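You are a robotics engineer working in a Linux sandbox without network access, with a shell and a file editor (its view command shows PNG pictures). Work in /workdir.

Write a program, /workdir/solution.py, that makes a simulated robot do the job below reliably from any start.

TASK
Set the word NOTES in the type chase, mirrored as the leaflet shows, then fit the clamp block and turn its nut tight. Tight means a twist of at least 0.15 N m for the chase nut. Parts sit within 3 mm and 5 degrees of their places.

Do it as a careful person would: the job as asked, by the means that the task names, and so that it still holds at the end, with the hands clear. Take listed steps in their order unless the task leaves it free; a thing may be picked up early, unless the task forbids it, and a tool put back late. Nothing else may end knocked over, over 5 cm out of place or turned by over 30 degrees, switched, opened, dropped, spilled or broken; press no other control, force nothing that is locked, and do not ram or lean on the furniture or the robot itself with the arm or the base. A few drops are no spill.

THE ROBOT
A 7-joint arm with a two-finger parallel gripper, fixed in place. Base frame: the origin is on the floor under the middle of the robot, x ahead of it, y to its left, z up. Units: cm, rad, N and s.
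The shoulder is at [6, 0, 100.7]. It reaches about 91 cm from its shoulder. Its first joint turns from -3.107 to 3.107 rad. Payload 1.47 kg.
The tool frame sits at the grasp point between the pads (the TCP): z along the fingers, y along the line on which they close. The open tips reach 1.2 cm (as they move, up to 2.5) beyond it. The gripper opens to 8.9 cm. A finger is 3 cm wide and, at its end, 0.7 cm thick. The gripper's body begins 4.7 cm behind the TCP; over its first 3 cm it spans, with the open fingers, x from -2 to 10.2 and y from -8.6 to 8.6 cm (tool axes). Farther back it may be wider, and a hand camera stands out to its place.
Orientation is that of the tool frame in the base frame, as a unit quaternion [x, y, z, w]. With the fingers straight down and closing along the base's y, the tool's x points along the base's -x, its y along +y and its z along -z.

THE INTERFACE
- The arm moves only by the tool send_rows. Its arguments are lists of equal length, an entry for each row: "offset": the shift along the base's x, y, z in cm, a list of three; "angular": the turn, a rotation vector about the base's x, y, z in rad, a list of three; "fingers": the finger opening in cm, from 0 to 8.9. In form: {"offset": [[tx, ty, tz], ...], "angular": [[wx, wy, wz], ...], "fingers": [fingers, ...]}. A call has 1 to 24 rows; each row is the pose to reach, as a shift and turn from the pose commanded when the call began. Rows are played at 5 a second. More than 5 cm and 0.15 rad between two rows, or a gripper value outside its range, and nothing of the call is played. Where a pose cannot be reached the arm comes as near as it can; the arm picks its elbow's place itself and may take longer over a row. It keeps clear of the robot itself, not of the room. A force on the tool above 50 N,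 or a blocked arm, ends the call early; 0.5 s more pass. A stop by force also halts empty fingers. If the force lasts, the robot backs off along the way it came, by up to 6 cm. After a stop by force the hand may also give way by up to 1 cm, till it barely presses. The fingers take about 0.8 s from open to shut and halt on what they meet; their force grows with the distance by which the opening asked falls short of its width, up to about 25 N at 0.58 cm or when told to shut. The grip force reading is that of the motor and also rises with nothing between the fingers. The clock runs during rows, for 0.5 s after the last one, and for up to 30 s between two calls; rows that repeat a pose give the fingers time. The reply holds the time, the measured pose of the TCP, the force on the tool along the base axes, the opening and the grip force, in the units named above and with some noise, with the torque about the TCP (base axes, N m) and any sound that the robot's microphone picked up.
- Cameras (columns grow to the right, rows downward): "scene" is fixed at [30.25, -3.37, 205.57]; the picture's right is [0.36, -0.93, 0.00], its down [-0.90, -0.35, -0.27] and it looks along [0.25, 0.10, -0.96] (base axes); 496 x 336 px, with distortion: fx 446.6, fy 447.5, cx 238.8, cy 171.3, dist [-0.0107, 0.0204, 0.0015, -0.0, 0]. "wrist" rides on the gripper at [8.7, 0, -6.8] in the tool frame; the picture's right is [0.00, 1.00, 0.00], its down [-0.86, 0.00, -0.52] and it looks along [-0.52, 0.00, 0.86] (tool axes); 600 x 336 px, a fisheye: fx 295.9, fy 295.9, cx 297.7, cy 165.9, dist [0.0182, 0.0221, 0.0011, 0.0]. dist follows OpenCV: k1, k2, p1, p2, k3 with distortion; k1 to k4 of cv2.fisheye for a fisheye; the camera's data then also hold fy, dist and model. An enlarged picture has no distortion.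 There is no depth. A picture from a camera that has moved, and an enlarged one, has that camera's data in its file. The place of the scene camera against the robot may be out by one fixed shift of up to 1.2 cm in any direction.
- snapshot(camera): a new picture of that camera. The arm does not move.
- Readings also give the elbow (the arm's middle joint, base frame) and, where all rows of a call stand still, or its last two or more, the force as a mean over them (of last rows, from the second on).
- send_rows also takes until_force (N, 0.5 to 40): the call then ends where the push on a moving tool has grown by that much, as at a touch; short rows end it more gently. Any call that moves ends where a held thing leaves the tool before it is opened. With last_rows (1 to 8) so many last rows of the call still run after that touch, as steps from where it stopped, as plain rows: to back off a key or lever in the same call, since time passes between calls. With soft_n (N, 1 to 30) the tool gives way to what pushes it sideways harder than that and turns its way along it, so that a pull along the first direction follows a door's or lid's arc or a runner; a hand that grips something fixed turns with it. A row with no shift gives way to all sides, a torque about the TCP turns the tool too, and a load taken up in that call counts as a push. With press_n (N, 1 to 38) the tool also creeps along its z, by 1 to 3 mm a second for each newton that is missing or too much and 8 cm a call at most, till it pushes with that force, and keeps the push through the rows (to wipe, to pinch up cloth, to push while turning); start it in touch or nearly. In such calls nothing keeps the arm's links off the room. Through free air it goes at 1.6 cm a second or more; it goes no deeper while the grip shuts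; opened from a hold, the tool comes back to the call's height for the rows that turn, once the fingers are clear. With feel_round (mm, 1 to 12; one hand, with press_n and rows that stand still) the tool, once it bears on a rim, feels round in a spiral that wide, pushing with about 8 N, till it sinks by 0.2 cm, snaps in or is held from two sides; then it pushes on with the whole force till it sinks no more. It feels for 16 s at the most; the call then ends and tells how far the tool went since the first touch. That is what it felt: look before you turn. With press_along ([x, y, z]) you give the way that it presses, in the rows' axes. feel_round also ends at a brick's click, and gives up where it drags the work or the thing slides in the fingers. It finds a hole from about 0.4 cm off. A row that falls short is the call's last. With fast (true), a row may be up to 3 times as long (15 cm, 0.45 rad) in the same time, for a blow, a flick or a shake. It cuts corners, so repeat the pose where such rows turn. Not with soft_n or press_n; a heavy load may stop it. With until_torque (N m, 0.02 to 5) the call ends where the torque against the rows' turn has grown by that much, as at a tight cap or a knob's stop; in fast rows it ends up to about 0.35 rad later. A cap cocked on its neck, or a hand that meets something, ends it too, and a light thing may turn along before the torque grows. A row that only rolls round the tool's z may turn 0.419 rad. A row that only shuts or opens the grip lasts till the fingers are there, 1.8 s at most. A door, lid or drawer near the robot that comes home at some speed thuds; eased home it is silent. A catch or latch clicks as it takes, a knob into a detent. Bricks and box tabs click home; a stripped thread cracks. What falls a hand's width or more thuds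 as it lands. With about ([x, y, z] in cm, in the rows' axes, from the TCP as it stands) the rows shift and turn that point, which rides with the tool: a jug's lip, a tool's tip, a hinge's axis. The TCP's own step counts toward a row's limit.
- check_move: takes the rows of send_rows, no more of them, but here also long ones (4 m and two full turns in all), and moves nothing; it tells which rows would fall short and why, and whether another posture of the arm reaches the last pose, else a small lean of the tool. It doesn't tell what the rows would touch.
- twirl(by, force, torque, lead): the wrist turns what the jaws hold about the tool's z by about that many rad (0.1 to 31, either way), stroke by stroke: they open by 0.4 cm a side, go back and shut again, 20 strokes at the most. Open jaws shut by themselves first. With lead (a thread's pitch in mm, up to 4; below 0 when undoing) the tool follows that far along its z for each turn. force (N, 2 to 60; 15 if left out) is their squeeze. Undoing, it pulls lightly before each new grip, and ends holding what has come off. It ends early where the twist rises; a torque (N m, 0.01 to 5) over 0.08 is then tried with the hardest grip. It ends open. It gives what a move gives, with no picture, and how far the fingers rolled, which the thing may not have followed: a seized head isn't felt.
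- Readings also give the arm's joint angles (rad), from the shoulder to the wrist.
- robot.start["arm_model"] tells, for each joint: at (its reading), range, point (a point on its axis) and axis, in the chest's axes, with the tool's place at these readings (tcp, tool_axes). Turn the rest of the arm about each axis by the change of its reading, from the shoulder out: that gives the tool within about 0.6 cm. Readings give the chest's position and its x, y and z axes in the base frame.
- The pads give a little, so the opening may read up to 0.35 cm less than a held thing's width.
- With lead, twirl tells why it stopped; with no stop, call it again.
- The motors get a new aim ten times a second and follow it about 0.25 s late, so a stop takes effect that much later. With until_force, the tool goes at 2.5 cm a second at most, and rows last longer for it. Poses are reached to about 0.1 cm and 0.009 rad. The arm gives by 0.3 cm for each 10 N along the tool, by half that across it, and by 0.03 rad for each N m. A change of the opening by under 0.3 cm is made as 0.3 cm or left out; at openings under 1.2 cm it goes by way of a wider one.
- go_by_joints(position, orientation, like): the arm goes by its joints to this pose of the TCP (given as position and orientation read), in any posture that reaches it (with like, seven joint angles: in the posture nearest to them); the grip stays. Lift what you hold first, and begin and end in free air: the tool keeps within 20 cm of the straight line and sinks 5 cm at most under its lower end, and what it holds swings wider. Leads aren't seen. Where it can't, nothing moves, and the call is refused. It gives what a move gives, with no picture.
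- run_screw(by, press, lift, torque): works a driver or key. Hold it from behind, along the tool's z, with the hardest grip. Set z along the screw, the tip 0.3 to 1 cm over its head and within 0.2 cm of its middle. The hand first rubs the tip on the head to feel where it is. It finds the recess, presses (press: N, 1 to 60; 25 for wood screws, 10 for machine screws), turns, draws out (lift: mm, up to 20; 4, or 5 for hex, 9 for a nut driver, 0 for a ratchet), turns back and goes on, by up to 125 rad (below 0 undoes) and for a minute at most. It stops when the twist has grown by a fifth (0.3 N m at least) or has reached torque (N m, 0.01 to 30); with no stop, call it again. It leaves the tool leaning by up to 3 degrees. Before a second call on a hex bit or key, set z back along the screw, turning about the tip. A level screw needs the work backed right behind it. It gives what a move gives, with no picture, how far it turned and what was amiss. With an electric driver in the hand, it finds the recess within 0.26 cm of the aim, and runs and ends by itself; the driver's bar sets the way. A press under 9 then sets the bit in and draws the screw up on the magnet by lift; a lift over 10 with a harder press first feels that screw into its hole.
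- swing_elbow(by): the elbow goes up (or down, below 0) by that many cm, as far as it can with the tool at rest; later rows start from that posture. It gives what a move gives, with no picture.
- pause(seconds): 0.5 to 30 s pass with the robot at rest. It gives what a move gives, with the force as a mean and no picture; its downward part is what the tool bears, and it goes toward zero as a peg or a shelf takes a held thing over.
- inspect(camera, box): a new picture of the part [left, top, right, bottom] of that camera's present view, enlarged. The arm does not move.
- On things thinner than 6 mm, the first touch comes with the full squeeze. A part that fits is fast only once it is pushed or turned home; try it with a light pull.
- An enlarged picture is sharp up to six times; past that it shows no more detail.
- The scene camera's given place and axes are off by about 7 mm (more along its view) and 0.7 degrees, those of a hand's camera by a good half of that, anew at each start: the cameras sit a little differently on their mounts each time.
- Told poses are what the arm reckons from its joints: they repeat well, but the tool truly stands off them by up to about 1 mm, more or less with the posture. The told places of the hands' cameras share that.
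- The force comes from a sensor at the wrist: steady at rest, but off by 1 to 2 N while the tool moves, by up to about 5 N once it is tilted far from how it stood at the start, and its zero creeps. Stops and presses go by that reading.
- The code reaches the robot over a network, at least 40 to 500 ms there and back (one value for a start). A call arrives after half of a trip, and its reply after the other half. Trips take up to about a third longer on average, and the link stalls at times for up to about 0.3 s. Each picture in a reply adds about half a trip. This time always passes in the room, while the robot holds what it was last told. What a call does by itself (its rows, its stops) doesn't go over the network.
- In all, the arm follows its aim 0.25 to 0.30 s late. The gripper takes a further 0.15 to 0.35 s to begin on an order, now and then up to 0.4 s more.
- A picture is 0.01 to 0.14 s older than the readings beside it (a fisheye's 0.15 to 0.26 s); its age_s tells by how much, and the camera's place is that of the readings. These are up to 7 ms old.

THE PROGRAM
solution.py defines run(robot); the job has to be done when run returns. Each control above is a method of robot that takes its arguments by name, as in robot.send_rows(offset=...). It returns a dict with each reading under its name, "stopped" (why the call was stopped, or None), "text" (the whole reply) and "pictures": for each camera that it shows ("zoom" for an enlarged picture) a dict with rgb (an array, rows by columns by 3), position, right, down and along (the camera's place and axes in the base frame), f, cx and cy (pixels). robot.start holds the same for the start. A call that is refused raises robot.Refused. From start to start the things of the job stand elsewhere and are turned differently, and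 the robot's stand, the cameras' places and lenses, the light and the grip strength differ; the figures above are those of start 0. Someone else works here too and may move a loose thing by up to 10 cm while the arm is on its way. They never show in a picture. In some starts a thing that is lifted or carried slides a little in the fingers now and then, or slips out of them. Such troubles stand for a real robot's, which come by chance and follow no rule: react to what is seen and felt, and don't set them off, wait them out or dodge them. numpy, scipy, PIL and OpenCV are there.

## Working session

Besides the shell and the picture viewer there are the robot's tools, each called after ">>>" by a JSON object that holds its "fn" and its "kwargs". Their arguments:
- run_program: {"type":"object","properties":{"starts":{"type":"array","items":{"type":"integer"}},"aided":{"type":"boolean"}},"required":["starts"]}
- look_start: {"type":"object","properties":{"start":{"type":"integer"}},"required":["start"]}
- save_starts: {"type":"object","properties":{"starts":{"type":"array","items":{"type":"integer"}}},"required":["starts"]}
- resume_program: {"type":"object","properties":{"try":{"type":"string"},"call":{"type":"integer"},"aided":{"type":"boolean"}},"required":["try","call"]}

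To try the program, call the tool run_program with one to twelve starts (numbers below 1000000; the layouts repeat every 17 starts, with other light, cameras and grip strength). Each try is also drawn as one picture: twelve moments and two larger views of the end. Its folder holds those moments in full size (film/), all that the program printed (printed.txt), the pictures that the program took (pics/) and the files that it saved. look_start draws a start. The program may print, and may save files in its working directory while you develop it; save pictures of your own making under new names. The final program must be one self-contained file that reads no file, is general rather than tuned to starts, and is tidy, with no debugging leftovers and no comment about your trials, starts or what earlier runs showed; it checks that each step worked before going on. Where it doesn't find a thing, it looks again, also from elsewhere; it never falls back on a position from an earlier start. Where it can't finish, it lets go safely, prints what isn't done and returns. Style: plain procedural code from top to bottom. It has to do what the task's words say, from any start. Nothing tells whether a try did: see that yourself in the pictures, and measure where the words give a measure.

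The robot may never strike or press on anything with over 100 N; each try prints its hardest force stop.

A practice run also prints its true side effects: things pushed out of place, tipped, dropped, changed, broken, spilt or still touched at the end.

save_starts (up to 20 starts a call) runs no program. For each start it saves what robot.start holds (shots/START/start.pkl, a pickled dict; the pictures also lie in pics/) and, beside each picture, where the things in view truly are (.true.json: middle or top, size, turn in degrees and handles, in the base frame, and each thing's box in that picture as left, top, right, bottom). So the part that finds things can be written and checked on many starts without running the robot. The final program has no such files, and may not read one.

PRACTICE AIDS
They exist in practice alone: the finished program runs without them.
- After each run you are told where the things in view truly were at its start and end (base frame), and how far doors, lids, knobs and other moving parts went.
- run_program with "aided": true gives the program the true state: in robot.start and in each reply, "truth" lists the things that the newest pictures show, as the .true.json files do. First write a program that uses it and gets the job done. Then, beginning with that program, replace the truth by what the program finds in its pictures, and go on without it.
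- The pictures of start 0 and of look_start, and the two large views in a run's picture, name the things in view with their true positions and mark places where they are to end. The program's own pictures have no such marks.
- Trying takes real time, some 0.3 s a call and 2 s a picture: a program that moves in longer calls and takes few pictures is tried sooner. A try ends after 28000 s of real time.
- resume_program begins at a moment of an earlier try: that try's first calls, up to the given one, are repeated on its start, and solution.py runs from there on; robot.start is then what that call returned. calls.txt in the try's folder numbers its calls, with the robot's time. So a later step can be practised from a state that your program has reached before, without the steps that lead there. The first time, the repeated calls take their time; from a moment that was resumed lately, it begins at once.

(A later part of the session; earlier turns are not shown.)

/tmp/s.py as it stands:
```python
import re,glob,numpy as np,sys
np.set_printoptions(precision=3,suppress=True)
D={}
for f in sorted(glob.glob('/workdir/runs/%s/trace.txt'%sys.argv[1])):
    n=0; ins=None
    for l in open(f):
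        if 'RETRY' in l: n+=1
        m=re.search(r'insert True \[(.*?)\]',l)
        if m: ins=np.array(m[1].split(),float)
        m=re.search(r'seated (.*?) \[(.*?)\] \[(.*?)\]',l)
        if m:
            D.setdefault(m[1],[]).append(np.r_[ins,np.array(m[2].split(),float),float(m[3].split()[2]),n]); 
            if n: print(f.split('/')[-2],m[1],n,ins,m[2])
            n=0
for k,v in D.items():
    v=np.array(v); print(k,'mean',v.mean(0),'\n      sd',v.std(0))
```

>>> {"fn": "run_program", "kwargs": {"starts": [111,112,113,114,115,116,117,118]}}

```text
start 111: the program ran to its end; ended at 585 s after 300 calls; force stops 0; side effects: none; picture: runs/036_start111/film.png
truly, at the start (base frame, cm): letter s type middle [59.1, 23.3, 75.7], turned -80.0 degrees; letter e type middle [50.5, 34.6, 75.7], turned -80.0 degrees; letter t type middle [57.4, 33.2, 75.7], turned -80.0 degrees; letter o type middle [52.2, 24.7, 75.7], turned -80.0 degrees; letter n type middle [53.0, 19.8, 75.7], turned -80.0 degrees; clamp block middle [53.3, -2.2, 75.5], turned -124.0 degrees; chase nut middle [63.6, -24.0, 74.7], turned 102.0 degrees; type chase middle [65.8, 3.0, 75.8], turned -90.0 degrees
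truly, at the end (base frame, cm): letter s type middle [65.8, 9.9, 77.6], turned -90.0 degrees; letter e type middle [65.8, 8.5, 77.6], turned -90.0 degrees; letter t type middle [65.8, 7.1, 77.6], turned -90.0 degrees; letter o type middle [65.8, 5.4, 77.6], turned -90.0 degrees; letter n type middle [65.8, 3.6, 77.6], turned -90.0 degrees; clamp block middle [65.8, -0.4, 76.5], turned -90.0 degrees; chase nut middle [65.8, -2.0, 76.5], turned 90.0 degrees; type chase middle [65.8, 3.0, 75.8], turned -90.0 degrees; leaflet middle [91.2, -6.9, 87.3], turned -94.0 degrees; letter h type middle [58.2, 28.3, 75.7], turned -80.0 degrees; type tray middle [55.0, 27.7, 74.5], turned -80.0 degrees; letter m type middle [51.3, 29.6, 75.7], turned -80.0 degrees
The fingers did not get the type N.
NOTES is set and clamped; the nut took 0.31 N m.

start 112: the program ran to its end; ended at 600 s after 295 calls; force stops 0; side effects: none; picture: runs/036_start112/film.png
truly, at the start (base frame, cm): letter s type middle [65.0, 27.3, 75.7], turned -78.0 degrees; letter e type middle [56.0, 38.2, 75.7], turned -78.0 degrees; letter t type middle [62.9, 37.1, 75.7], turned -78.0 degrees; letter o type middle [58.0, 28.4, 75.7], turned -78.0 degrees; letter n type middle [59.0, 23.5, 75.7], turned -78.0 degrees; clamp block middle [57.0, -9.3, 75.5], turned 67.0 degrees; chase nut middle [69.2, -12.3, 74.7], turned 168.0 degrees; letter m type middle [57.0, 33.3, 75.7], turned -78.0 degrees; type tray middle [60.7, 31.5, 74.5], turned -78.0 degrees; letter h type middle [64.0, 32.2, 75.7], turned -78.0 degrees; type chase middle [65.8, 3.0, 75.8], turned -90.0 degrees
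truly, at the end (base frame, cm): letter s type middle [65.8, 9.8, 77.6], turned -91.0 degrees; letter e type middle [65.8, 8.5, 77.6], turned -90.0 degrees; letter t type middle [65.8, 7.0, 77.6], turned -90.0 degrees; letter o type middle [65.8, 5.3, 77.6], turned -90.0 degrees; letter n type middle [65.7, 3.6, 77.6], turned -90.0 degrees; clamp block middle [65.7, -0.4, 76.5], turned -90.0 degrees; chase nut middle [65.7, -2.0, 76.5], turned 163.0 degrees; type chase middle [65.7, 3.0, 75.8], turned -91.0 degrees; leaflet middle [85.2, -4.0, 87.3], turned -88.0 degrees; letter h type middle [64.0, 32.2, 75.7], turned -78.0 degrees; type tray middle [60.7, 31.5, 74.5], turned -78.0 degrees; letter m type middle [57.0, 33.3, 75.7], turned -78.0 degrees
The type T has slipped out of the fingers.
The clamp block has slipped out of the fingers.
Stopped: row 1 steps farther than a row can; nothing moved
Not done: the nut is not tight

start 113: the program ran to its end; ended at 850 s after 405 calls; force stops 0; side effects: chase nut on the floor; picture: runs/036_start113/film.png
truly, at the start (base frame, cm): letter s type middle [35.9, 55.1, 75.7], turned -53.0 degrees; letter e type middle [23.1, 61.1, 75.7], turned -53.0 degrees; letter t type middle [29.9, 63.1, 75.7], turned -53.0 degrees; letter o type middle [29.1, 53.1, 75.7], turned -53.0 degrees; letter n type middle [32.1, 49.1, 75.7], turned -53.0 degrees; clamp block middle [58.4, 21.8, 75.5], turned -146.0 degrees; chase nut middle [79.4, 38.8, 74.7], turned -118.0 degrees; type chase middle [51.5, 41.6, 75.8], turned -45.0 degrees
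truly, at the end (base frame, cm): letter s type middle [46.6, 46.4, 77.6], turned -45.0 degrees; letter e type middle [47.6, 45.5, 77.6], turned -45.0 degrees; letter t type middle [48.6, 44.5, 77.6], turned -45.0 degrees; letter o type middle [49.8, 43.2, 77.6], turned -45.0 degrees; letter n type middle [51.0, 42.0, 77.6], turned -45.0 degrees; clamp block middle [53.8, 39.2, 76.5], turned -45.0 degrees; letter h type middle [32.9, 59.1, 75.7], turned -53.0 degrees; type tray middle [30.3, 57.1, 74.5], turned -53.0 degrees; type chase middle [51.5, 41.6, 75.8], turned -45.0 degrees; letter m type middle [26.2, 57.1, 75.7], turned -55.0 degrees; leaflet middle [64.8, 61.5, 87.3], turned -48.0 degrees
The type E has slipped out of the fingers.
The clamp block is not where it was seen.
The clamp block did not go in; it is taken anew.
The nut has slipped out of the fingers.
Stopped: the nut is nowhere to be seen
Not done: the nut is not in its place; the nut is not tight

start 114: the program ran to its end; ended at 639 s after 277 calls; force stops 0; side effects: none; picture: runs/036_start114/film.png
truly, at the start (base frame, cm): letter s type middle [51.4, 23.6, 75.7], turned -95.0 degrees; letter e type middle [45.9, 36.6, 75.7], turned -95.0 degrees; letter t type middle [52.3, 33.6, 75.7], turned -95.0 degrees; letter o type middle [45.1, 26.7, 75.7], turned -95.0 degrees; letter n type middle [44.6, 21.7, 75.7], turned -95.0 degrees; clamp block middle [51.3, 4.7, 75.5], turned -56.0 degrees; chase nut middle [62.4, -17.5, 74.7], turned 110.0 degrees; letter m type middle [45.5, 31.6, 75.7], turned -95.0 degrees; type tray middle [48.6, 28.9, 74.5], turned -95.0 degrees; letter h type middle [51.9, 28.6, 75.7], turned -95.0 degrees; type chase middle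 [60.8, 3.0, 75.8], turned -90.0 degrees
truly, at the end (base frame, cm): letter s type middle [60.8, 9.9, 77.6], turned -90.0 degrees; letter e type middle [60.8, 8.6, 77.6], turned -90.0 degrees; letter t type middle [60.7, 7.1, 77.6], turned -90.0 degrees; letter o type middle [60.8, 5.4, 77.6], turned -90.0 degrees; letter n type middle [60.8, 3.6, 77.6], turned -90.0 degrees; clamp block middle [60.7, -0.3, 76.5], turned -89.0 degrees; chase nut middle [60.7, -1.9, 76.5], turned 103.0 degrees; type chase middle [60.8, 3.0, 75.8], turned -90.0 degrees; leaflet middle [81.4, 8.9, 87.3], turned -74.0 degrees; type tray middle [48.6, 28.9, 74.5], turned -95.0 degrees; letter m type middle [45.5, 31.6, 75.7], turned -95.0 degrees
NOTES is set and clamped; the nut took 0.27 N m.

start 115: the program ran to its end; ended at 624 s after 300 calls; force stops 0; side effects: none; picture: runs/036_start115/film.png
truly, at the start (base frame, cm): letter s type middle [61.2, 20.0, 75.7], turned -101.0 degrees; letter e type middle [57.1, 33.5, 75.7], turned -101.0 degrees; letter t type middle [63.1, 29.8, 75.7], turned -101.0 degrees; letter o type middle [55.2, 23.7, 75.7], turned -101.0 degrees; letter n type middle [54.3, 18.8, 75.7], turned -101.0 degrees; clamp block middle [47.4, 2.4, 75.5], turned 0.0 degrees; chase nut middle [67.8, 2.2, 74.7], turned -165.0 degrees; type chase middle [60.8, -2.0, 75.8], turned -90.0 degrees; leaflet middle [82.5, -2.8, 87.3], turned -92.0 degrees; letter h type middle [62.2, 24.9, 75.7], turned -101.0 degrees; type tray middle [58.9, 25.5, 74.5], turned -101.0 degrees; letter m type middle [56.2, 28.6, 75.7], turned -101.0 degrees
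truly, at the end (base frame, cm): letter s type middle [60.8, 4.9, 77.6], turned -90.0 degrees; letter e type middle [60.8, 3.5, 77.6], turned -90.0 degrees; letter t type middle [60.7, 2.1, 77.6], turned -90.0 degrees; letter o type middle [60.8, 0.4, 77.6], turned -90.0 degrees; letter n type middle [60.7, -1.4, 77.6], turned -90.0 degrees; clamp block middle [60.8, -5.4, 76.5], turned -90.0 degrees; chase nut middle [60.7, -7.0, 76.5], turned -169.0 degrees; type chase middle [60.8, -2.0, 75.8], turned -90.0 degrees; leaflet middle [82.5, -2.8, 87.3], turned -92.0 degrees; letter h type middle [62.2, 24.9, 75.7], turned -101.0 degrees; type tray middle [58.9, 25.5, 74.5], turned -101.0 degrees; letter m type middle [56.2, 28.6, 75.7], turned -101.0 degrees
NOTES is set and clamped; the nut took 0.26 N m.

start 116: the program ran to its end; ended at 627 s after 284 calls; force stops 0; side effects: none; picture: runs/036_start116/film.png
truly, at the start (base frame, cm): letter s type middle [57.1, 29.2, 75.7], turned -112.0 degrees; letter e type middle [55.7, 43.3, 75.7], turned -112.0 degrees; letter t type middle [60.9, 38.4, 75.7], turned -112.0 degrees; letter o type middle [51.9, 34.0, 75.7], turned -112.0 degrees; letter n type middle [50.0, 29.4, 75.7], turned -112.0 degrees; clamp block middle [39.5, 9.4, 75.5], turned -68.0 degrees; chase nut middle [64.9, -3.5, 74.7], turned -137.0 degrees; type chase middle [55.8, 8.0, 75.8], turned -90.0 degrees; leaflet middle [80.2, 1.6, 87.3], turned -88.0 degrees
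truly, at the end (base frame, cm): letter s type middle [55.8, 14.9, 77.6], turned -90.0 degrees; letter e type middle [55.8, 13.6, 77.6], turned -90.0 degrees; letter t type middle [55.8, 12.1, 77.6], turned -90.0 degrees; letter o type middle [55.8, 10.4, 77.6], turned -90.0 degrees; letter n type middle [55.8, 8.6, 77.6], turned -90.0 degrees; clamp block middle [55.7, 4.7, 76.5], turned -89.0 degrees; chase nut middle [55.7, 3.1, 76.5], turned -149.0 degrees; type chase middle [55.8, 8.0, 75.8], turned -90.0 degrees; leaflet middle [80.2, 1.6, 87.3], turned -88.0 degrees; letter h type middle [59.0, 33.8, 75.7], turned -112.0 degrees; type tray middle [55.9, 35.1, 74.5], turned -112.0 degrees; letter m type middle [53.8, 38.6, 75.7], turned -112.0 degrees
NOTES is set and clamped; the nut took 0.31 N m.

start 117: the program ran to its end; ended at 674 s after 294 calls; force stops 0; side effects: none; picture: runs/036_start117/film.png
truly, at the start (base frame, cm): letter s type middle [64.8, 12.6, 75.7], turned -106.0 degrees; letter e type middle [61.8, 26.4, 75.7], turned -106.0 degrees; letter t type middle [67.5, 22.2, 75.7], turned -106.0 degrees; letter o type middle [59.1, 16.8, 75.7], turned -106.0 degrees; letter n type middle [57.7, 12.0, 75.7], turned -106.0 degrees; clamp block middle [64.3, -29.4, 75.5], turned 94.0 degrees; chase nut middle [58.5, -24.0, 74.7], turned 76.0 degrees; type chase middle [60.8, -7.0, 75.8], turned -90.0 degrees
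truly, at the end (base frame, cm): letter s type middle [60.8, -0.1, 77.6], turned -90.0 degrees; letter e type middle [60.8, -1.5, 77.6], turned -90.0 degrees; letter t type middle [60.8, -2.9, 77.6], turned -90.0 degrees; letter o type middle [60.8, -4.6, 77.6], turned -90.0 degrees; letter n type middle [60.8, -6.4, 77.6], turned -90.0 degrees; clamp block middle [60.8, -10.4, 76.5], turned -90.0 degrees; chase nut middle [60.8, -12.0, 76.5], turned 61.0 degrees; type chase middle [60.8, -7.0, 75.8], turned -90.0 degrees; leaflet middle [87.8, -5.9, 87.3], turned -91.0 degrees; letter h type middle [66.1, 17.4, 75.7], turned -106.0 degrees; type tray middle [62.9, 18.3, 74.5], turned -106.0 degrees; letter m type middle [60.4, 21.6, 75.7], turned -106.0 degrees
The clamp block did not go in; it is taken anew.
NOTES is set and clamped; the nut took 0.27 N m.

start 118: the program ran to its end; ended at 599 s after 299 calls; force stops 0; side effects: none; picture: runs/036_start118/film.png
truly, at the start (base frame, cm): letter s type middle [65.2, 14.6, 75.7], turned -98.0 degrees; letter e type middle [60.4, 27.9, 75.7], turned -98.0 degrees; letter t type middle [66.6, 24.5, 75.7], turned -98.0 degrees; letter o type middle [59.0, 18.0, 75.7], turned -98.0 degrees; letter n type middle [58.3, 13.0, 75.7], turned -98.0 degrees; clamp block middle [66.9, -22.9, 75.5], turned -59.0 degrees; chase nut middle [57.0, -0.7, 74.7], turned -86.0 degrees; letter m type middle [59.7, 22.9, 75.7], turned -98.0 degrees; type tray middle [62.6, 20.0, 74.5], turned -98.0 degrees; letter h type middle [65.9, 19.5, 75.7], turned -98.0 degrees; type chase middle [65.8, -7.0, 75.8], turned -90.0 degrees; leaflet middle [84.7, -0.4, 87.3], turned -91.0 degrees
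truly, at the end (base frame, cm): letter s type middle [65.8, -0.1, 77.6], turned -90.0 degrees; letter e type middle [65.8, -1.5, 77.6], turned -90.0 degrees; letter t type middle [65.8, -2.9, 77.6], turned -90.0 degrees; letter o type middle [65.8, -4.6, 77.6], turned -90.0 degrees; letter n type middle [65.8, -6.4, 77.6], turned -90.0 degrees; clamp block middle [65.8, -10.4, 76.5], turned -90.0 degrees; chase nut middle [65.8, -12.0, 76.5], turned -91.0 degrees; type chase middle [65.8, -7.0, 75.8], turned -90.0 degrees; leaflet middle [84.7, -0.4, 87.3], turned -91.0 degrees; letter h type middle [65.9, 19.5, 75.7], turned -98.0 degrees; type tray middle [62.6, 20.0, 74.5], turned -98.0 degrees; letter m type middle [59.7, 22.9, 75.7], turned -98.0 degrees
The fingers did not get the type O.
NOTES is set and clamped; the nut took 0.28 N m.
```

```bash
cd /workdir && tail -45 runs/036_start112/calls.txt | cut -c1-260; echo; sed -n 557,815p solution.py
```

```text
250 487.2 s send_rows
251 488.9 s send_rows
252 492.0 s send_rows
253 494.2 s send_rows
254 496.9 s send_rows
255 498.8 s send_rows
256 502.0 s send_rows
257 504.1 s send_rows
258 506.9 s send_rows
259 508.8 s send_rows
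260 512.3 s send_rows
261 514.4 s send_rows
262 517.2 s send_rows
263 518.9 s send_rows
264 522.9 s send_rows
265 525.1 s send_rows
266 527.8 s send_rows
267 529.7 s send_rows
268 532.9 s send_rows
269 534.8 s send_rows
270 537.5 s send_rows
271 539.2 s send_rows
272 542.4 s send_rows
273 544.5 s send_rows
274 547.3 s send_rows
275 549.2 s send_rows
276 552.7 s send_rows
277 554.9 s send_rows
278 557.6 s send_rows
279 559.3 s send_rows
280 563.2 s send_rows
281 565.4 s send_rows
282 568.1 s send_rows
283 569.9 s send_rows
284 573.4 s send_rows
285 575.5 s send_rows
286 578.3 s send_rows
287 580.0 s send_rows
288 583.5 s send_rows
289 585.7 s send_rows
290 588.4 s send_rows
291 590.1 s send_rows
292 593.8 s send_rows
293 595.7 s send_rows
294 600.3 s send_rows

# ---------------------------------------------------------------- moving

def note(job, reply):
    job.reply = reply
    job.hand = frame(reply["position"], Rotation.from_quat(reply["orientation"]).as_rotvec())
    job.width = reply["grip_width"]


def outward(job, place):
    """The level direction from the shoulder to a place."""
    return unit(np.array([*(place[:2] - job.shoulder[:2]), 0]))


def bearing(job, place):
    return np.arctan2(*outward(job, place)[1::-1])


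def last_joint(job, hand):
    """About where the arm's last joint stands at this pose; it cannot pass half a turn."""
    return wrap(bearing(job, hand[:3, 3]) - yaw_of(hand) - np.pi)


def stretch(job, hand):
    """How far from the shoulder the wrist has to be for this pose of the hand."""
    away = apply(inv(hand), job.shoulder) + (0, 0, WRIST_BEHIND)
    return np.hypot(norm(away[:2]) - WRIST_ASIDE, away[2])


def within_reach(job, hand):
    """The pose, leaned outward about the finger tips as far as the arm needs to get there."""
    pivot = apply(hand, (0, 0, TIP))
    for lean in np.arange(0, 1.0, 0.01):
        pose = leaned(hand, pivot, lean * np.cross(outward(job, pivot), UP))
        if stretch(job, pose) < ARM_REACH:
            break
    return pose


def things(job, but=None):
    """Every part whose place is known, with its pose."""
    poses = {**job.places, **{part: job.places[CHASE] @ seat for part, seat in job.seated.items()}}
    return [(part, pose) for part, pose in poses.items() if part is not but]


def leaflet_room(job, points):
    """How far the points stay from the leaflet and from the space behind it."""
    if job.leaflet is None:
        return np.inf
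    depth, side, height = apply(inv(job.leaflet), points).T
    before = height * np.sin(LEAFLET_LEAN) - depth * np.cos(LEAFLET_LEAN)
    return np.max([before, abs(side) - job.leaflet_half, height - LEAFLET_HEIGHT], 0).min() - 0.7


def room(job, hand, opening, but=None):
    """How far the hand would be from the nearest thing, at this pose and opening."""
    points = apply(hand, hand_points(opening))
    low = points[points[:, 2] < job.table + 8]
    least = min(leaflet_room(job, points), points[:, 2].min() - job.table)
    for part, pose in things(job, but) if len(low) else ():
        local, boxes = apply(inv(pose), low)[:, None], np.array(part.boxes)
        least = min(least, norm(np.maximum(boxes[:, 0::2] - local, local - boxes[:, 1::2]).clip(0), axis=2).min())
    return least


def possible(job, hand, opening, but=None, margin=0.1):
    """Whether the arm can take this pose with the hand and the wrist clear of everything."""
    pointing_out = hand[:3, 2] @ outward(job, hand[:3, 3])
    wrist_height = apply(hand, (0, 0, -WRIST_BEHIND))[2] - job.table - WRIST_ASIDE * max(pointing_out, 0)
    return (stretch(job, hand) < ARM_REACH + 0.3 and abs(last_joint(job, hand)) < 2.85
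            and pointing_out > -0.45 and wrist_height > 11
            and not any(np.less(gap(hand, missed), (7, 0.2)).all() for missed in job.out_of_reach)
            and room(job, hand, opening, but) > margin)


def path(job, start, goal, step=3.0):
    """Poses on the straight way to the goal, the hand turning the way round that its last joint allows."""
    turn = wrap(yaw_of(goal) - yaw_of(start))
    if abs(turn) > 0.3:
        swing = wrap(bearing(job, goal[:3, 3]) - bearing(job, start[:3, 3]))
        turn = swing + last_joint(job, start) - last_joint(job, goal)
    lean = turn_of(inv(start) @ flat((0, 0, 0), -turn) @ goal)
    shift = goal[:3, 3] - start[:3, 3]
    count = int(max(1, np.ceil(norm(shift) / step), np.ceil((abs(turn) + norm(lean)) / 0.14)))
    return [shifted(leaned(start, start[:3, 3], s * turn * UP) @ frame(turn=s * lean), s * shift)
            for s in np.arange(1, count + 1) / count]


def check_hold(job, hand_before):
    """Raises Slipped if the part is gone from the fingers, with hints at where it may have fallen."""
    told = "left the tool" in (job.reply["stopped"] or "")
    if job.held and (told or job.width < 0.9):
        hands = [job.hand] if told or gap(job.hand, hand_before)[0] < 6 else [hand_before, job.hand]
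        job.hints[job.held] = [apply(hand @ job.in_hand, job.held.middle) for hand in hands]
        job.held, job.last_turned = None, job.hand @ job.in_hand
        raise Slipped


def play(job, poses, **feel):
    """Sends the poses as rows. Tells whether the hand got to the last one."""
    for sent in range(0, len(poses), 24):
        rows, before = poses[sent:sent + 24], job.hand
        note(job, job.robot.send_rows(offset=[(row[:3, 3] - job.aim[:3, 3]).tolist() for row in rows],
                                      angular=[turn_of(row @ inv(job.aim)).tolist() for row in rows],
                                      fingers=[float(job.opening)] * len(rows), **feel))
        distance, angle = gap(rows[-1], job.hand)
        arrived = not job.reply["stopped"] and distance < 0.5 and angle < 0.04
        job.aim = rows[-1] if arrived else job.hand
        check_hold(job, before)
        if not arrived:
            return False
    return True


def move(job, goal, step=3.0, **feel):
    return play(job, path(job, job.aim, goal, step) + [goal] * 2, **feel)


def rise(job, height):
    return move(job, within_reach(job, shifted(job.aim, height * UP)), 1.0)


def set_fingers(job, opening):
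    job.opening = opening
    play(job, [job.aim] * 3)


def tidy_elbow(job):
    """Swings the elbow back up if it has wandered to one side."""
    wrist = apply(job.hand, (0, 0, -WRIST_BEHIND))
    if abs(np.cross(outward(job, wrist), UP) @ (job.reply["elbow"] - job.shoulder)) > 7:
        note(job, job.robot.swing_elbow(by=25))


def wrist_flipped(job):
    """Whether the forearm has rolled over, so that it hangs lower than the hand's pose would have it."""
    return abs(job.reply["joint angles"][4]) > 1.6


def carry_height(job):
    tops = [apply(pose, corners(box))[:, 2].max() for part, pose in things(job) for box in part.boxes]
    return max([job.table + CARRY_HEIGHT - 0.8] + tops) + 0.8


def glide(job, goal):
    """Goes to the goal over everything on the table and round the leaflet."""
    points = hand_points(max(job.opening, job.width))
    if job.held:
        points = np.vstack([points, apply(job.in_hand, job.held.points[::10])])
    height = carry_height(job)

    def raised(hand, drawn_in=0.0):
        lift = max(0, height - apply(hand, points)[:, 2].min())
        return within_reach(job, shifted(hand, lift * UP - drawn_in * outward(job, hand[:3, 3])))

    for drawn_in in (0, 8, 16, 24):
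        stops = [job.aim, raised(job.aim), raised(job.aim, drawn_in), raised(goal, drawn_in), raised(goal)]
        way = [pose for a, b in zip(stops, stops[1:]) if sum(gap(a, b)) > 0.02 for pose in path(job, a, b)]
        if all(leaflet_room(job, apply(pose, points)) > -0.3 for pose in way):
            break
    if not play(job, way + stops[-1:] * 2):
        return False
    tidy_elbow(job)
    if wrist_flipped(job) and not is_high(job, goal):
        return False
    return gap(job.aim, goal)[0] < 0.05 or move(job, goal, 0.8, until_force=6)


def is_high(job, hand):
    return hand[2, 3] > job.table + HUB_HEIGHT - 2


def hub(job, hand):
    """The pose in free air, high over the near part of the table, from which the arm goes out to this one."""
    beyond = norm(hand[:2, 3] - job.shoulder[:2]) - HUB_RADIUS
    if is_high(job, hand):
        return shifted(hand, -max(beyond, 0) * outward(job, hand[:3, 3]))
    place = hand[:3, 3] - beyond * outward(job, hand[:3, 3])
    return hand_at((*place[:2], job.table + HUB_HEIGHT), yaw_of(hand))


def go_by_joints(job, goal):
    """Goes through free air to the goal, in the posture with the elbow up, if the arm can."""
    before, like = job.hand, [bearing(job, goal[:3, 3]), 0, 0, 1.9, 0, 1, last_joint(job, goal)]
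    try:
        note(job, job.robot.go_by_joints(position=goal[:3, 3].tolist(), like=like,
                                         orientation=Rotation.from_matrix(goal[:3, :3]).as_quat().tolist()))
    except job.robot.Refused:
        return
    job.aim = job.hand if job.reply["stopped"] else goal
    check_hold(job, before)


def travel(job, goal):
    """Goes to the goal, taking a new posture where the arm could roll over. Tells whether it got there."""
    _, arm_lean, arm_roll = job.reply["joint angles"][:3]
    wide_swing = max(lean_of(job.aim), lean_of(goal)) > 0.7 and gap(job.aim, goal)[1] > 0.5
    for new_posture in (is_high(job, goal) or wide_swing or arm_lean < 0.1 or abs(arm_roll) > 0.9, True):
        if new_posture:
            glide(job, hub(job, job.aim))
            if is_high(job, job.hand):
                go_by_joints(job, hub(job, goal))
        if glide(job, goal):
            return True
        if job.reply["stopped"]:
            return False
    job.out_of_reach.append(goal)
    return False


# ---------------------------------------------------------------- looking

def take_picture(job, points=None):
    """A picture of the hand camera, enlarged on the points if any are given."""
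    if points is None:
        data = job.robot.snapshot(camera="wrist")["pictures"]["wrist"]
    else:
        job.lens.eye = job.hand @ MOUNT @ job.correction
        pixels, size = project(job.lens, points), np.array(job.lens.tone.shape[1::-1])
        low = np.floor(pixels.min(0)).clip(0, size - 30)
        high = np.ceil(pixels.max(0)).clip(low + 30, size)
        data = job.robot.inspect(camera="wrist", box=[int(v) for v in (*low, *high)])["pictures"]["zoom"]
    picture = as_picture(data, job.correction)
    picture.shades = [(finger_boxes(job.width, 0.15) + [(-3, 4.2, -7, 7, -12, -4.7)], picture.hand)]
    if job.held:
        picture.held = [(job.held, picture.hand @ job.in_hand)]
    return picture


def around(part, pose, margin):
    """The corners of a box round a part."""
    return apply(pose, corners(np.stack([part.points.min(0) - margin, part.points.max(0) + margin], 1).ravel()))


def side_views(job, points, yaws, count):
    """Close pictures of the points, with the hand at the first of these headings that the arm can take."""
    pictures = []
    for yaw in yaws:
        hand = hand_at((0, 0, 0), yaw)
        hand = within_reach(job, shifted(hand, points.mean(0) - apply(hand @ MOUNT, (0, 0, 20))))
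        if len(pictures) < count and possible(job, hand, job.opening) and travel(job, hand):
            pictures.append(take_picture(job, points))
    return pictures


def calibrate(job):
    """Finds how the hand camera sits on its mount from where it sees the fingers. Tells whether it could."""
    set_fingers(job, 4.5)
    fingers = finger_model(job.width)
    picture = take_picture(job, apply(job.hand, corners((-1.8, 1.8, -3.5, 3.5, -1, 2.7))))
    picture.shades = []
    nominal = picture.hand @ frame((0, 0, tip_of(job.width)))
    guesses = [(fingers, nominal @ frame((0, 0, z))) for z in (-0.6, -0.3, 0, 0.3, 0.6)]
    seen = slide(guesses, picture, 0.9, 0.06, axes=nominal[:3, :2].T)[0][1]
    share, seen = fit(fingers, seen, picture, (1, 1, 1, 0.02, 0, 0.02), (), (0.15, 0.1, 0.07, 0.05, 0.035, 0.035))
    job.correction = inv(picture.told) @ nominal @ inv(seen) @ picture.eye
    set_fingers(job, 8.9)
    return share > 0.85
```

View /workdir/runs/036_start113/film.png

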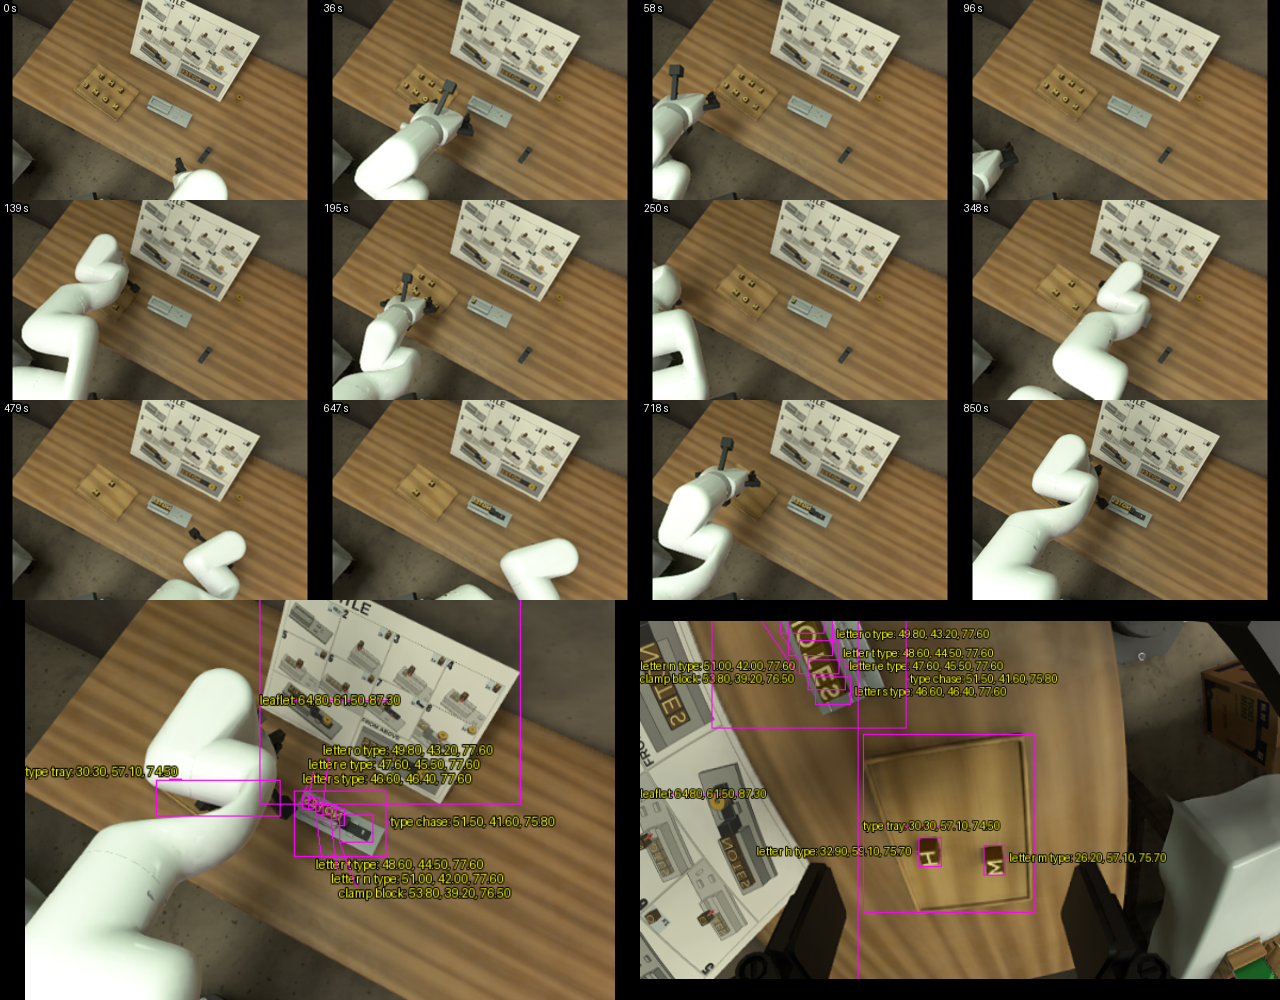

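```bash
cd /workdir && awk '$2>540 && $2<720' runs/036_start113/calls.txt | tr '\n' ';' | sed 's/ s / /g; s/send_rows/r/g'; echo; ls runs/036_start113/pics | grep png | tail -42 | tr '\n' ' '; echo; cat dev/trace.py; cat dev/nt.sh; cat dev/tr.sh; cat mk.sh; cat dev/ed.py
```

```text
299 540.6 r;300 542.5 r;301 544.1 r;302 544.2 inspect;303 548.3 r;304 550.5 go_by_joints;305 552.2 r;306 553.8 r;307 555.8 go_by_joints;308 556.8 r;309 556.9 snapshot;310 558.5 inspect;311 561.3 r;312 563.7 go_by_joints;313 565.3 r;314 565.4 inspect;315 567.1 r;316 570.2 go_by_joints;317 571.9 r;318 572.0 inspect;319 576.1 r;320 576.2 inspect;321 604.5 r;322 609.9 go_by_joints;323 611.4 r;324 611.4 inspect;325 615.5 r;326 615.6 inspect;327 619.8 r;328 619.8 inspect;329 646.7 r;330 651.4 r;331 652.7 swing_elbow;332 652.8 snapshot;333 656.2 r;334 658.9 go_by_joints;335 660.8 r;336 661.9 swing_elbow;337 661.9 snapshot;338 663.5 inspect;339 664.3 inspect;340 665.0 inspect;341 667.8 r;342 669.1 go_by_joints;343 670.2 r;344 670.2 snapshot;345 673.9 r;346 676.6 go_by_joints;347 678.5 r;348 679.5 swing_elbow;349 679.6 snapshot;350 681.2 inspect;351 681.8 inspect;352 682.6 inspect;353 685.4 r;354 686.9 go_by_joints;355 687.9 r;356 688.0 snapshot;357 689.6 inspect;358 692.2 r;359 693.7 go_by_joints;360 694.7 r;361 694.8 snapshot;362 698.5 r;363 699.9 go_by_joints;364 701.0 r;365 701.1 snapshot;366 704.8 r;367 706.3 go_by_joints;368 707.4 r;369 708.4 swing_elbow;370 708.5 snapshot;371 712.0 r;372 713.2 swing_elbow;373 715.2 go_by_joints;374 716.6 r;375 716.7 snapshot;376 718.3 inspect;
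321_zoom.png 331_zoom.png 335_wrist.png 336_zoom.png 337_zoom.png 343_zoom.png 348_zoom.png 355_wrist.png 356_zoom.png 361_zoom.png 365_zoom.png 367_zoom.png 372_zoom.png 374_zoom.png 376_zoom.png 382_wrist.png 387_wrist.png 388_zoom.png 389_zoom.png 390_zoom.png 394_wrist.png 399_wrist.png 400_zoom.png 402_zoom.png 403_zoom.png 407_wrist.png 408_zoom.png 412_wrist.png 416_wrist.png 421_wrist.png 426_wrist.png 427_zoom.png 432_wrist.png 436_zoom.png 438_zoom.png 440_zoom.png 444_zoom.png 446_zoom.png 449_zoom.png 453_zoom.png 455_zoom.png 457_zoom.png 


# ---- dev tracing
import pickle, time as _time
np.set_printoptions(precision=2, suppress=True, linewidth=200)
_T = []; _J = [None]; _P = []; _S = []
def _log(*a): _T.append('%6.1f ' % (_J[0].reply['t'] if _J[0] else 0) + ' '.join(str(x) for x in a))
def _ps(p): return '%s %s' % (p[:3, 3], np.degrees(turn_of(p)).round(1))
def _wrap(name, after):
    f = globals()[name]
    def g(*a, **k):
        r = f(*a, **k)
        try: after(r, *a, **k)
        except Exception as e: _log('trace error', name, e)
        return r
    globals()[name] = g
def _set(r, *a): _J[0] = r
_wrap('begin', _set)
def _pic(r, *a, **k):
    r.n = len(_P); d = {k: v for k, v in vars(r).items() if k not in ('tone', 'held', 'explained')}; d['held'] = []
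    d['heldname'] = [(p.name, q) for p, q in r.held]; d['things'] = [(p.name, q) for p, q in things(_J[0])]; d['table'] = _J[0].table; d['leaflet'] = _J[0].leaflet, getattr(_J[0], 'leaflet_half', 0); d['t'] = _J[0].reply['t']; _P.append(d)
_wrap('take_picture', _pic)
_wrap('best_fit', lambda r, g, pic, *a, **k: _log('  best_fit p%d %s %.2f' % (pic.n, r[1].name, r[0]), _ps(r[2])))
_wrap('any_way_up', lambda r, job, part, place, ways, pics: _log('  ANYWAY', [p.n for p in pics], part.name, place, '%.2f' % r[0], 'mid', apply(r[1], part.middle), 'up', r[1][2, :3], 'z', r[1][:3, 2]))
_play0 = play
def play(job, poses, **k):
    try: r = _play0(job, poses, **k)
    except Slipped: _log('SLIP', job.reply['stopped'], job.width, job.hints.values()); raise
    if not r and not (k and 'asked' in str(job.reply['stopped'])): _log('  PLAY short', job.reply['stopped'], np.round(gap(poses[-1], job.hand), 2), job.reply['wrist_force'], job.reply['joint angles'])
    extra = job.reply['text'].split('chest axes')[-1].split('\n')[1:]
    extra = [e for e in extra if 'asked' not in e and 'so far' not in e]
    if extra: _log('  TEXT', extra)
    return r
_te = tidy_elbow
def tidy_elbow(job):
    a = job.reply; _te(job)
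    if job.reply is not a: _log('  ELBOW', a['joint angles'], a['elbow'], '->', job.reply['joint angles'], job.reply['elbow'], np.round(gap(job.aim, job.hand), 2))
_wrap('calibrate', lambda r, job: _log('cal', r, _ps(job.correction)))
_wrap('measure_chase', lambda r, job: _log('chase', _ps(job.places[CHASE]), 'cal', _ps(job.correction)))
_wrap('find_tray', lambda r, job, p: _log('tray', _ps(job.places[TRAY])))
_wrap('plan_grip', lambda r, job, part: lean_of(r[0]) > .01 and _log('  GRIP', part.name, 'lean %.2f' % lean_of(r[0]), 'roll %.2f' % r[0][2, 1], r[1]))
_wrap('pick_up', lambda r, job, part: _log('pick', part.name, r, job.width))
_wrap('insert', lambda r, job: _log('insert', r, job.held and (inv(job.places[CHASE] @ SEATS[job.held]) @ job.hand @ job.in_hand)[:3, 3]))
_wrap('put_down', lambda r, job: _log('PUT DOWN', job.hand[:3, 3], 'lean %.2f' % lean_of(job.hand), job.reply['joint angles']))
_wrap('set_part', lambda r, job, part: _log('seated', part.name, _ps(inv(SEATS[part]) @ job.seated[part])))
_wrap('can_seat', lambda r, job: r or _log('CANNOT SEAT %.2f' % lean_of(seat_pose(job, 0, 0, 0)), room(job, seat_pose(job, .1, 0, .2), job.width)))
_rise = rise
def rise(job, h):
    if job.held and 0.07 < h < 2 and CHASE in job.places and norm(from_seat(job)) < 4: _log('  RETRY', from_seat(job))
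    return _rise(job, h)
_ffw = feel_for_word
def feel_for_word(job):
    a = job.in_hand; _ffw(job); _log('  felt', (inv(a) @ job.in_hand)[:3, 3], job.reply['wrist_force'])
_wrap('roll_on', lambda r, job, nut, roll, **k: k or _S.append('%.2f/%.2f' % (job.reply['moment'][2], job.width)))
def _tg(r, job, nut): _log('twist %.3f turns %.2f' % (r, nut.turned / 6.283), *_S); del _S[:]
_wrap('tighten', _tg)
_wrap('misplaced', lambda r, job: _log('MISPLACED' if r else 'all there', [p.name for p in r]))
_wrap('go_by_joints', lambda r, job, g: _log('  joints', job.reply['joint angles']) if gap(g, job.hand)[0] < .5 else _log('  JOINTS FAILED', job.reply['joint angles'], _ps(job.hand), _ps(g), _R[-1:]))
_wrap('travel', lambda r, job, g: r or _log('TRAVEL FAILED', _ps(g), job.reply['stopped']))
_sas = seen_at_seat
def seen_at_seat(job, part, seat, pic):
    del _last[:]; r = _sas(job, part, seat, pic); _log('  seat' if r is not None else '  NOT AT SEAT', 'p%d' % pic.n, part.name, np.round(_last, 2), r is not None and _ps(inv(job.places[CHASE] @ SEATS[part]) @ r)); return r
_fit = fit; _last = []
def fit(part, pose, picture, slack, *a, **k):
    r = _fit(part, pose, picture, slack, *a, **k); _last.append(r[0]); return r
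_cip = chase_in_picture
def chase_in_picture(job, picture):
    c = job.places[CHASE]; del _last[:]; r = _cip(job, picture); _log('  chase p%d' % picture.n, np.round(_last, 2), _ps(inv(c) @ job.places[CHASE])); return r
_lih = look_in_hand
def look_in_hand(job, *a):
    h = job.in_hand; del _last[:]; r = _lih(job, *a); d = inv(h) @ job.in_hand
    _log('  %s p%d' % ('SLID' if gap(h, job.in_hand)[0] > .2 or not r else 'hand', len(_P) - 1), np.round(_last, 2), _ps(d), job.width); return r
_run = run; _R = []
class _Rb:
    def __init__(s, r): s.r = r
    def __getattr__(s, n):
        f = getattr(s.r, n)
        if n in ('start', 'Refused'): return f
        def g(**k):
            try: return f(**k)
            except s.r.Refused as e: _R.append(str(e)[:160]); raise
        return g
def run(robot):
    robot = _Rb(robot)
    t0 = _time.time()
    try: _run(robot)
    finally:
        open('trace.txt', 'w').write('\n'.join(_T) + '\nreal %.0f s\n' % (_time.time() - t0)); pickle.dump(_P, open('pics.pkl', 'wb'))
for d in /workdir/runs/$1; do echo "== $(basename $d)"; grep -h "UPRIGHT\|DROP\|pick \|PUT DOWN\|SLIP\|ANYWAY\|TRAVEL FAILED\|GRIP\|seated\|insert False\|PLAY short" $d/trace.txt | tr -s ' ' | sed 's/^ //' | awk '{t=$1; $1=""; if ($2=="GRIP") {for(i=1;i<=NF;i++) if($i=="lean") g=$(i+1)} else if ($2=="pick") {printf "%s pick(%s%s) ", int(t), g, ($(NF-1)=="True"?"":",MISS"); g=""} else if ($2=="PUT") {for(i=1;i<=NF;i++) if($i=="lean") printf "put(%s) ", $(i+1)} else if ($2=="seated") printf "=%s\n", $4; else printf "%s ", $2}'; echo; done
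#!/bin/bash
# compact trace; third argument "all" keeps routine lines
for d in /workdir/runs/$1; do echo "== $(basename $d)"
if [ "$3" = all ]; then grep -v "best_fit\|  hand p\|  chase p\|  joints\|ELBOW\|  seat p" $d/trace.txt | cut -c1-${2:-200}
else grep -v "best_fit\|  hand p\|  chase p\|  joints\|ELBOW\|  seat p\| cal \|tray \|pick .* True\|insert True\|seated \|all there\|^real\|JOINTS FAILED" $d/trace.txt | tr -s ' ' | cut -c1-${2:-200}; fi
done
#!/bin/bash
# usage: mk.sh extra files...
cd /workdir; cat src/*.py "$@" > solution.py; python3 -c "import ast;ast.parse(open('solution.py').read())"
def sub(f, a, b):
    s = open(f).read(); assert s.count(a) == 1, (f, a, s.count(a)); open(f, 'w').write(s.replace(a, b))
def between(f, a, b, new):
    s = open(f).read(); i = s.index(a); j = s.index(b, i) if b else len(s); open(f, 'w').write(s[:i] + new + s[j:])
A, B, C, D, S, W = ('/workdir/src/%s.py' % n for n in ('a_head', 'b_models', 'c_fit', 'd_motion', 'e_search', 'f_work'))
T = '/workdir/dev/trace.py'
```

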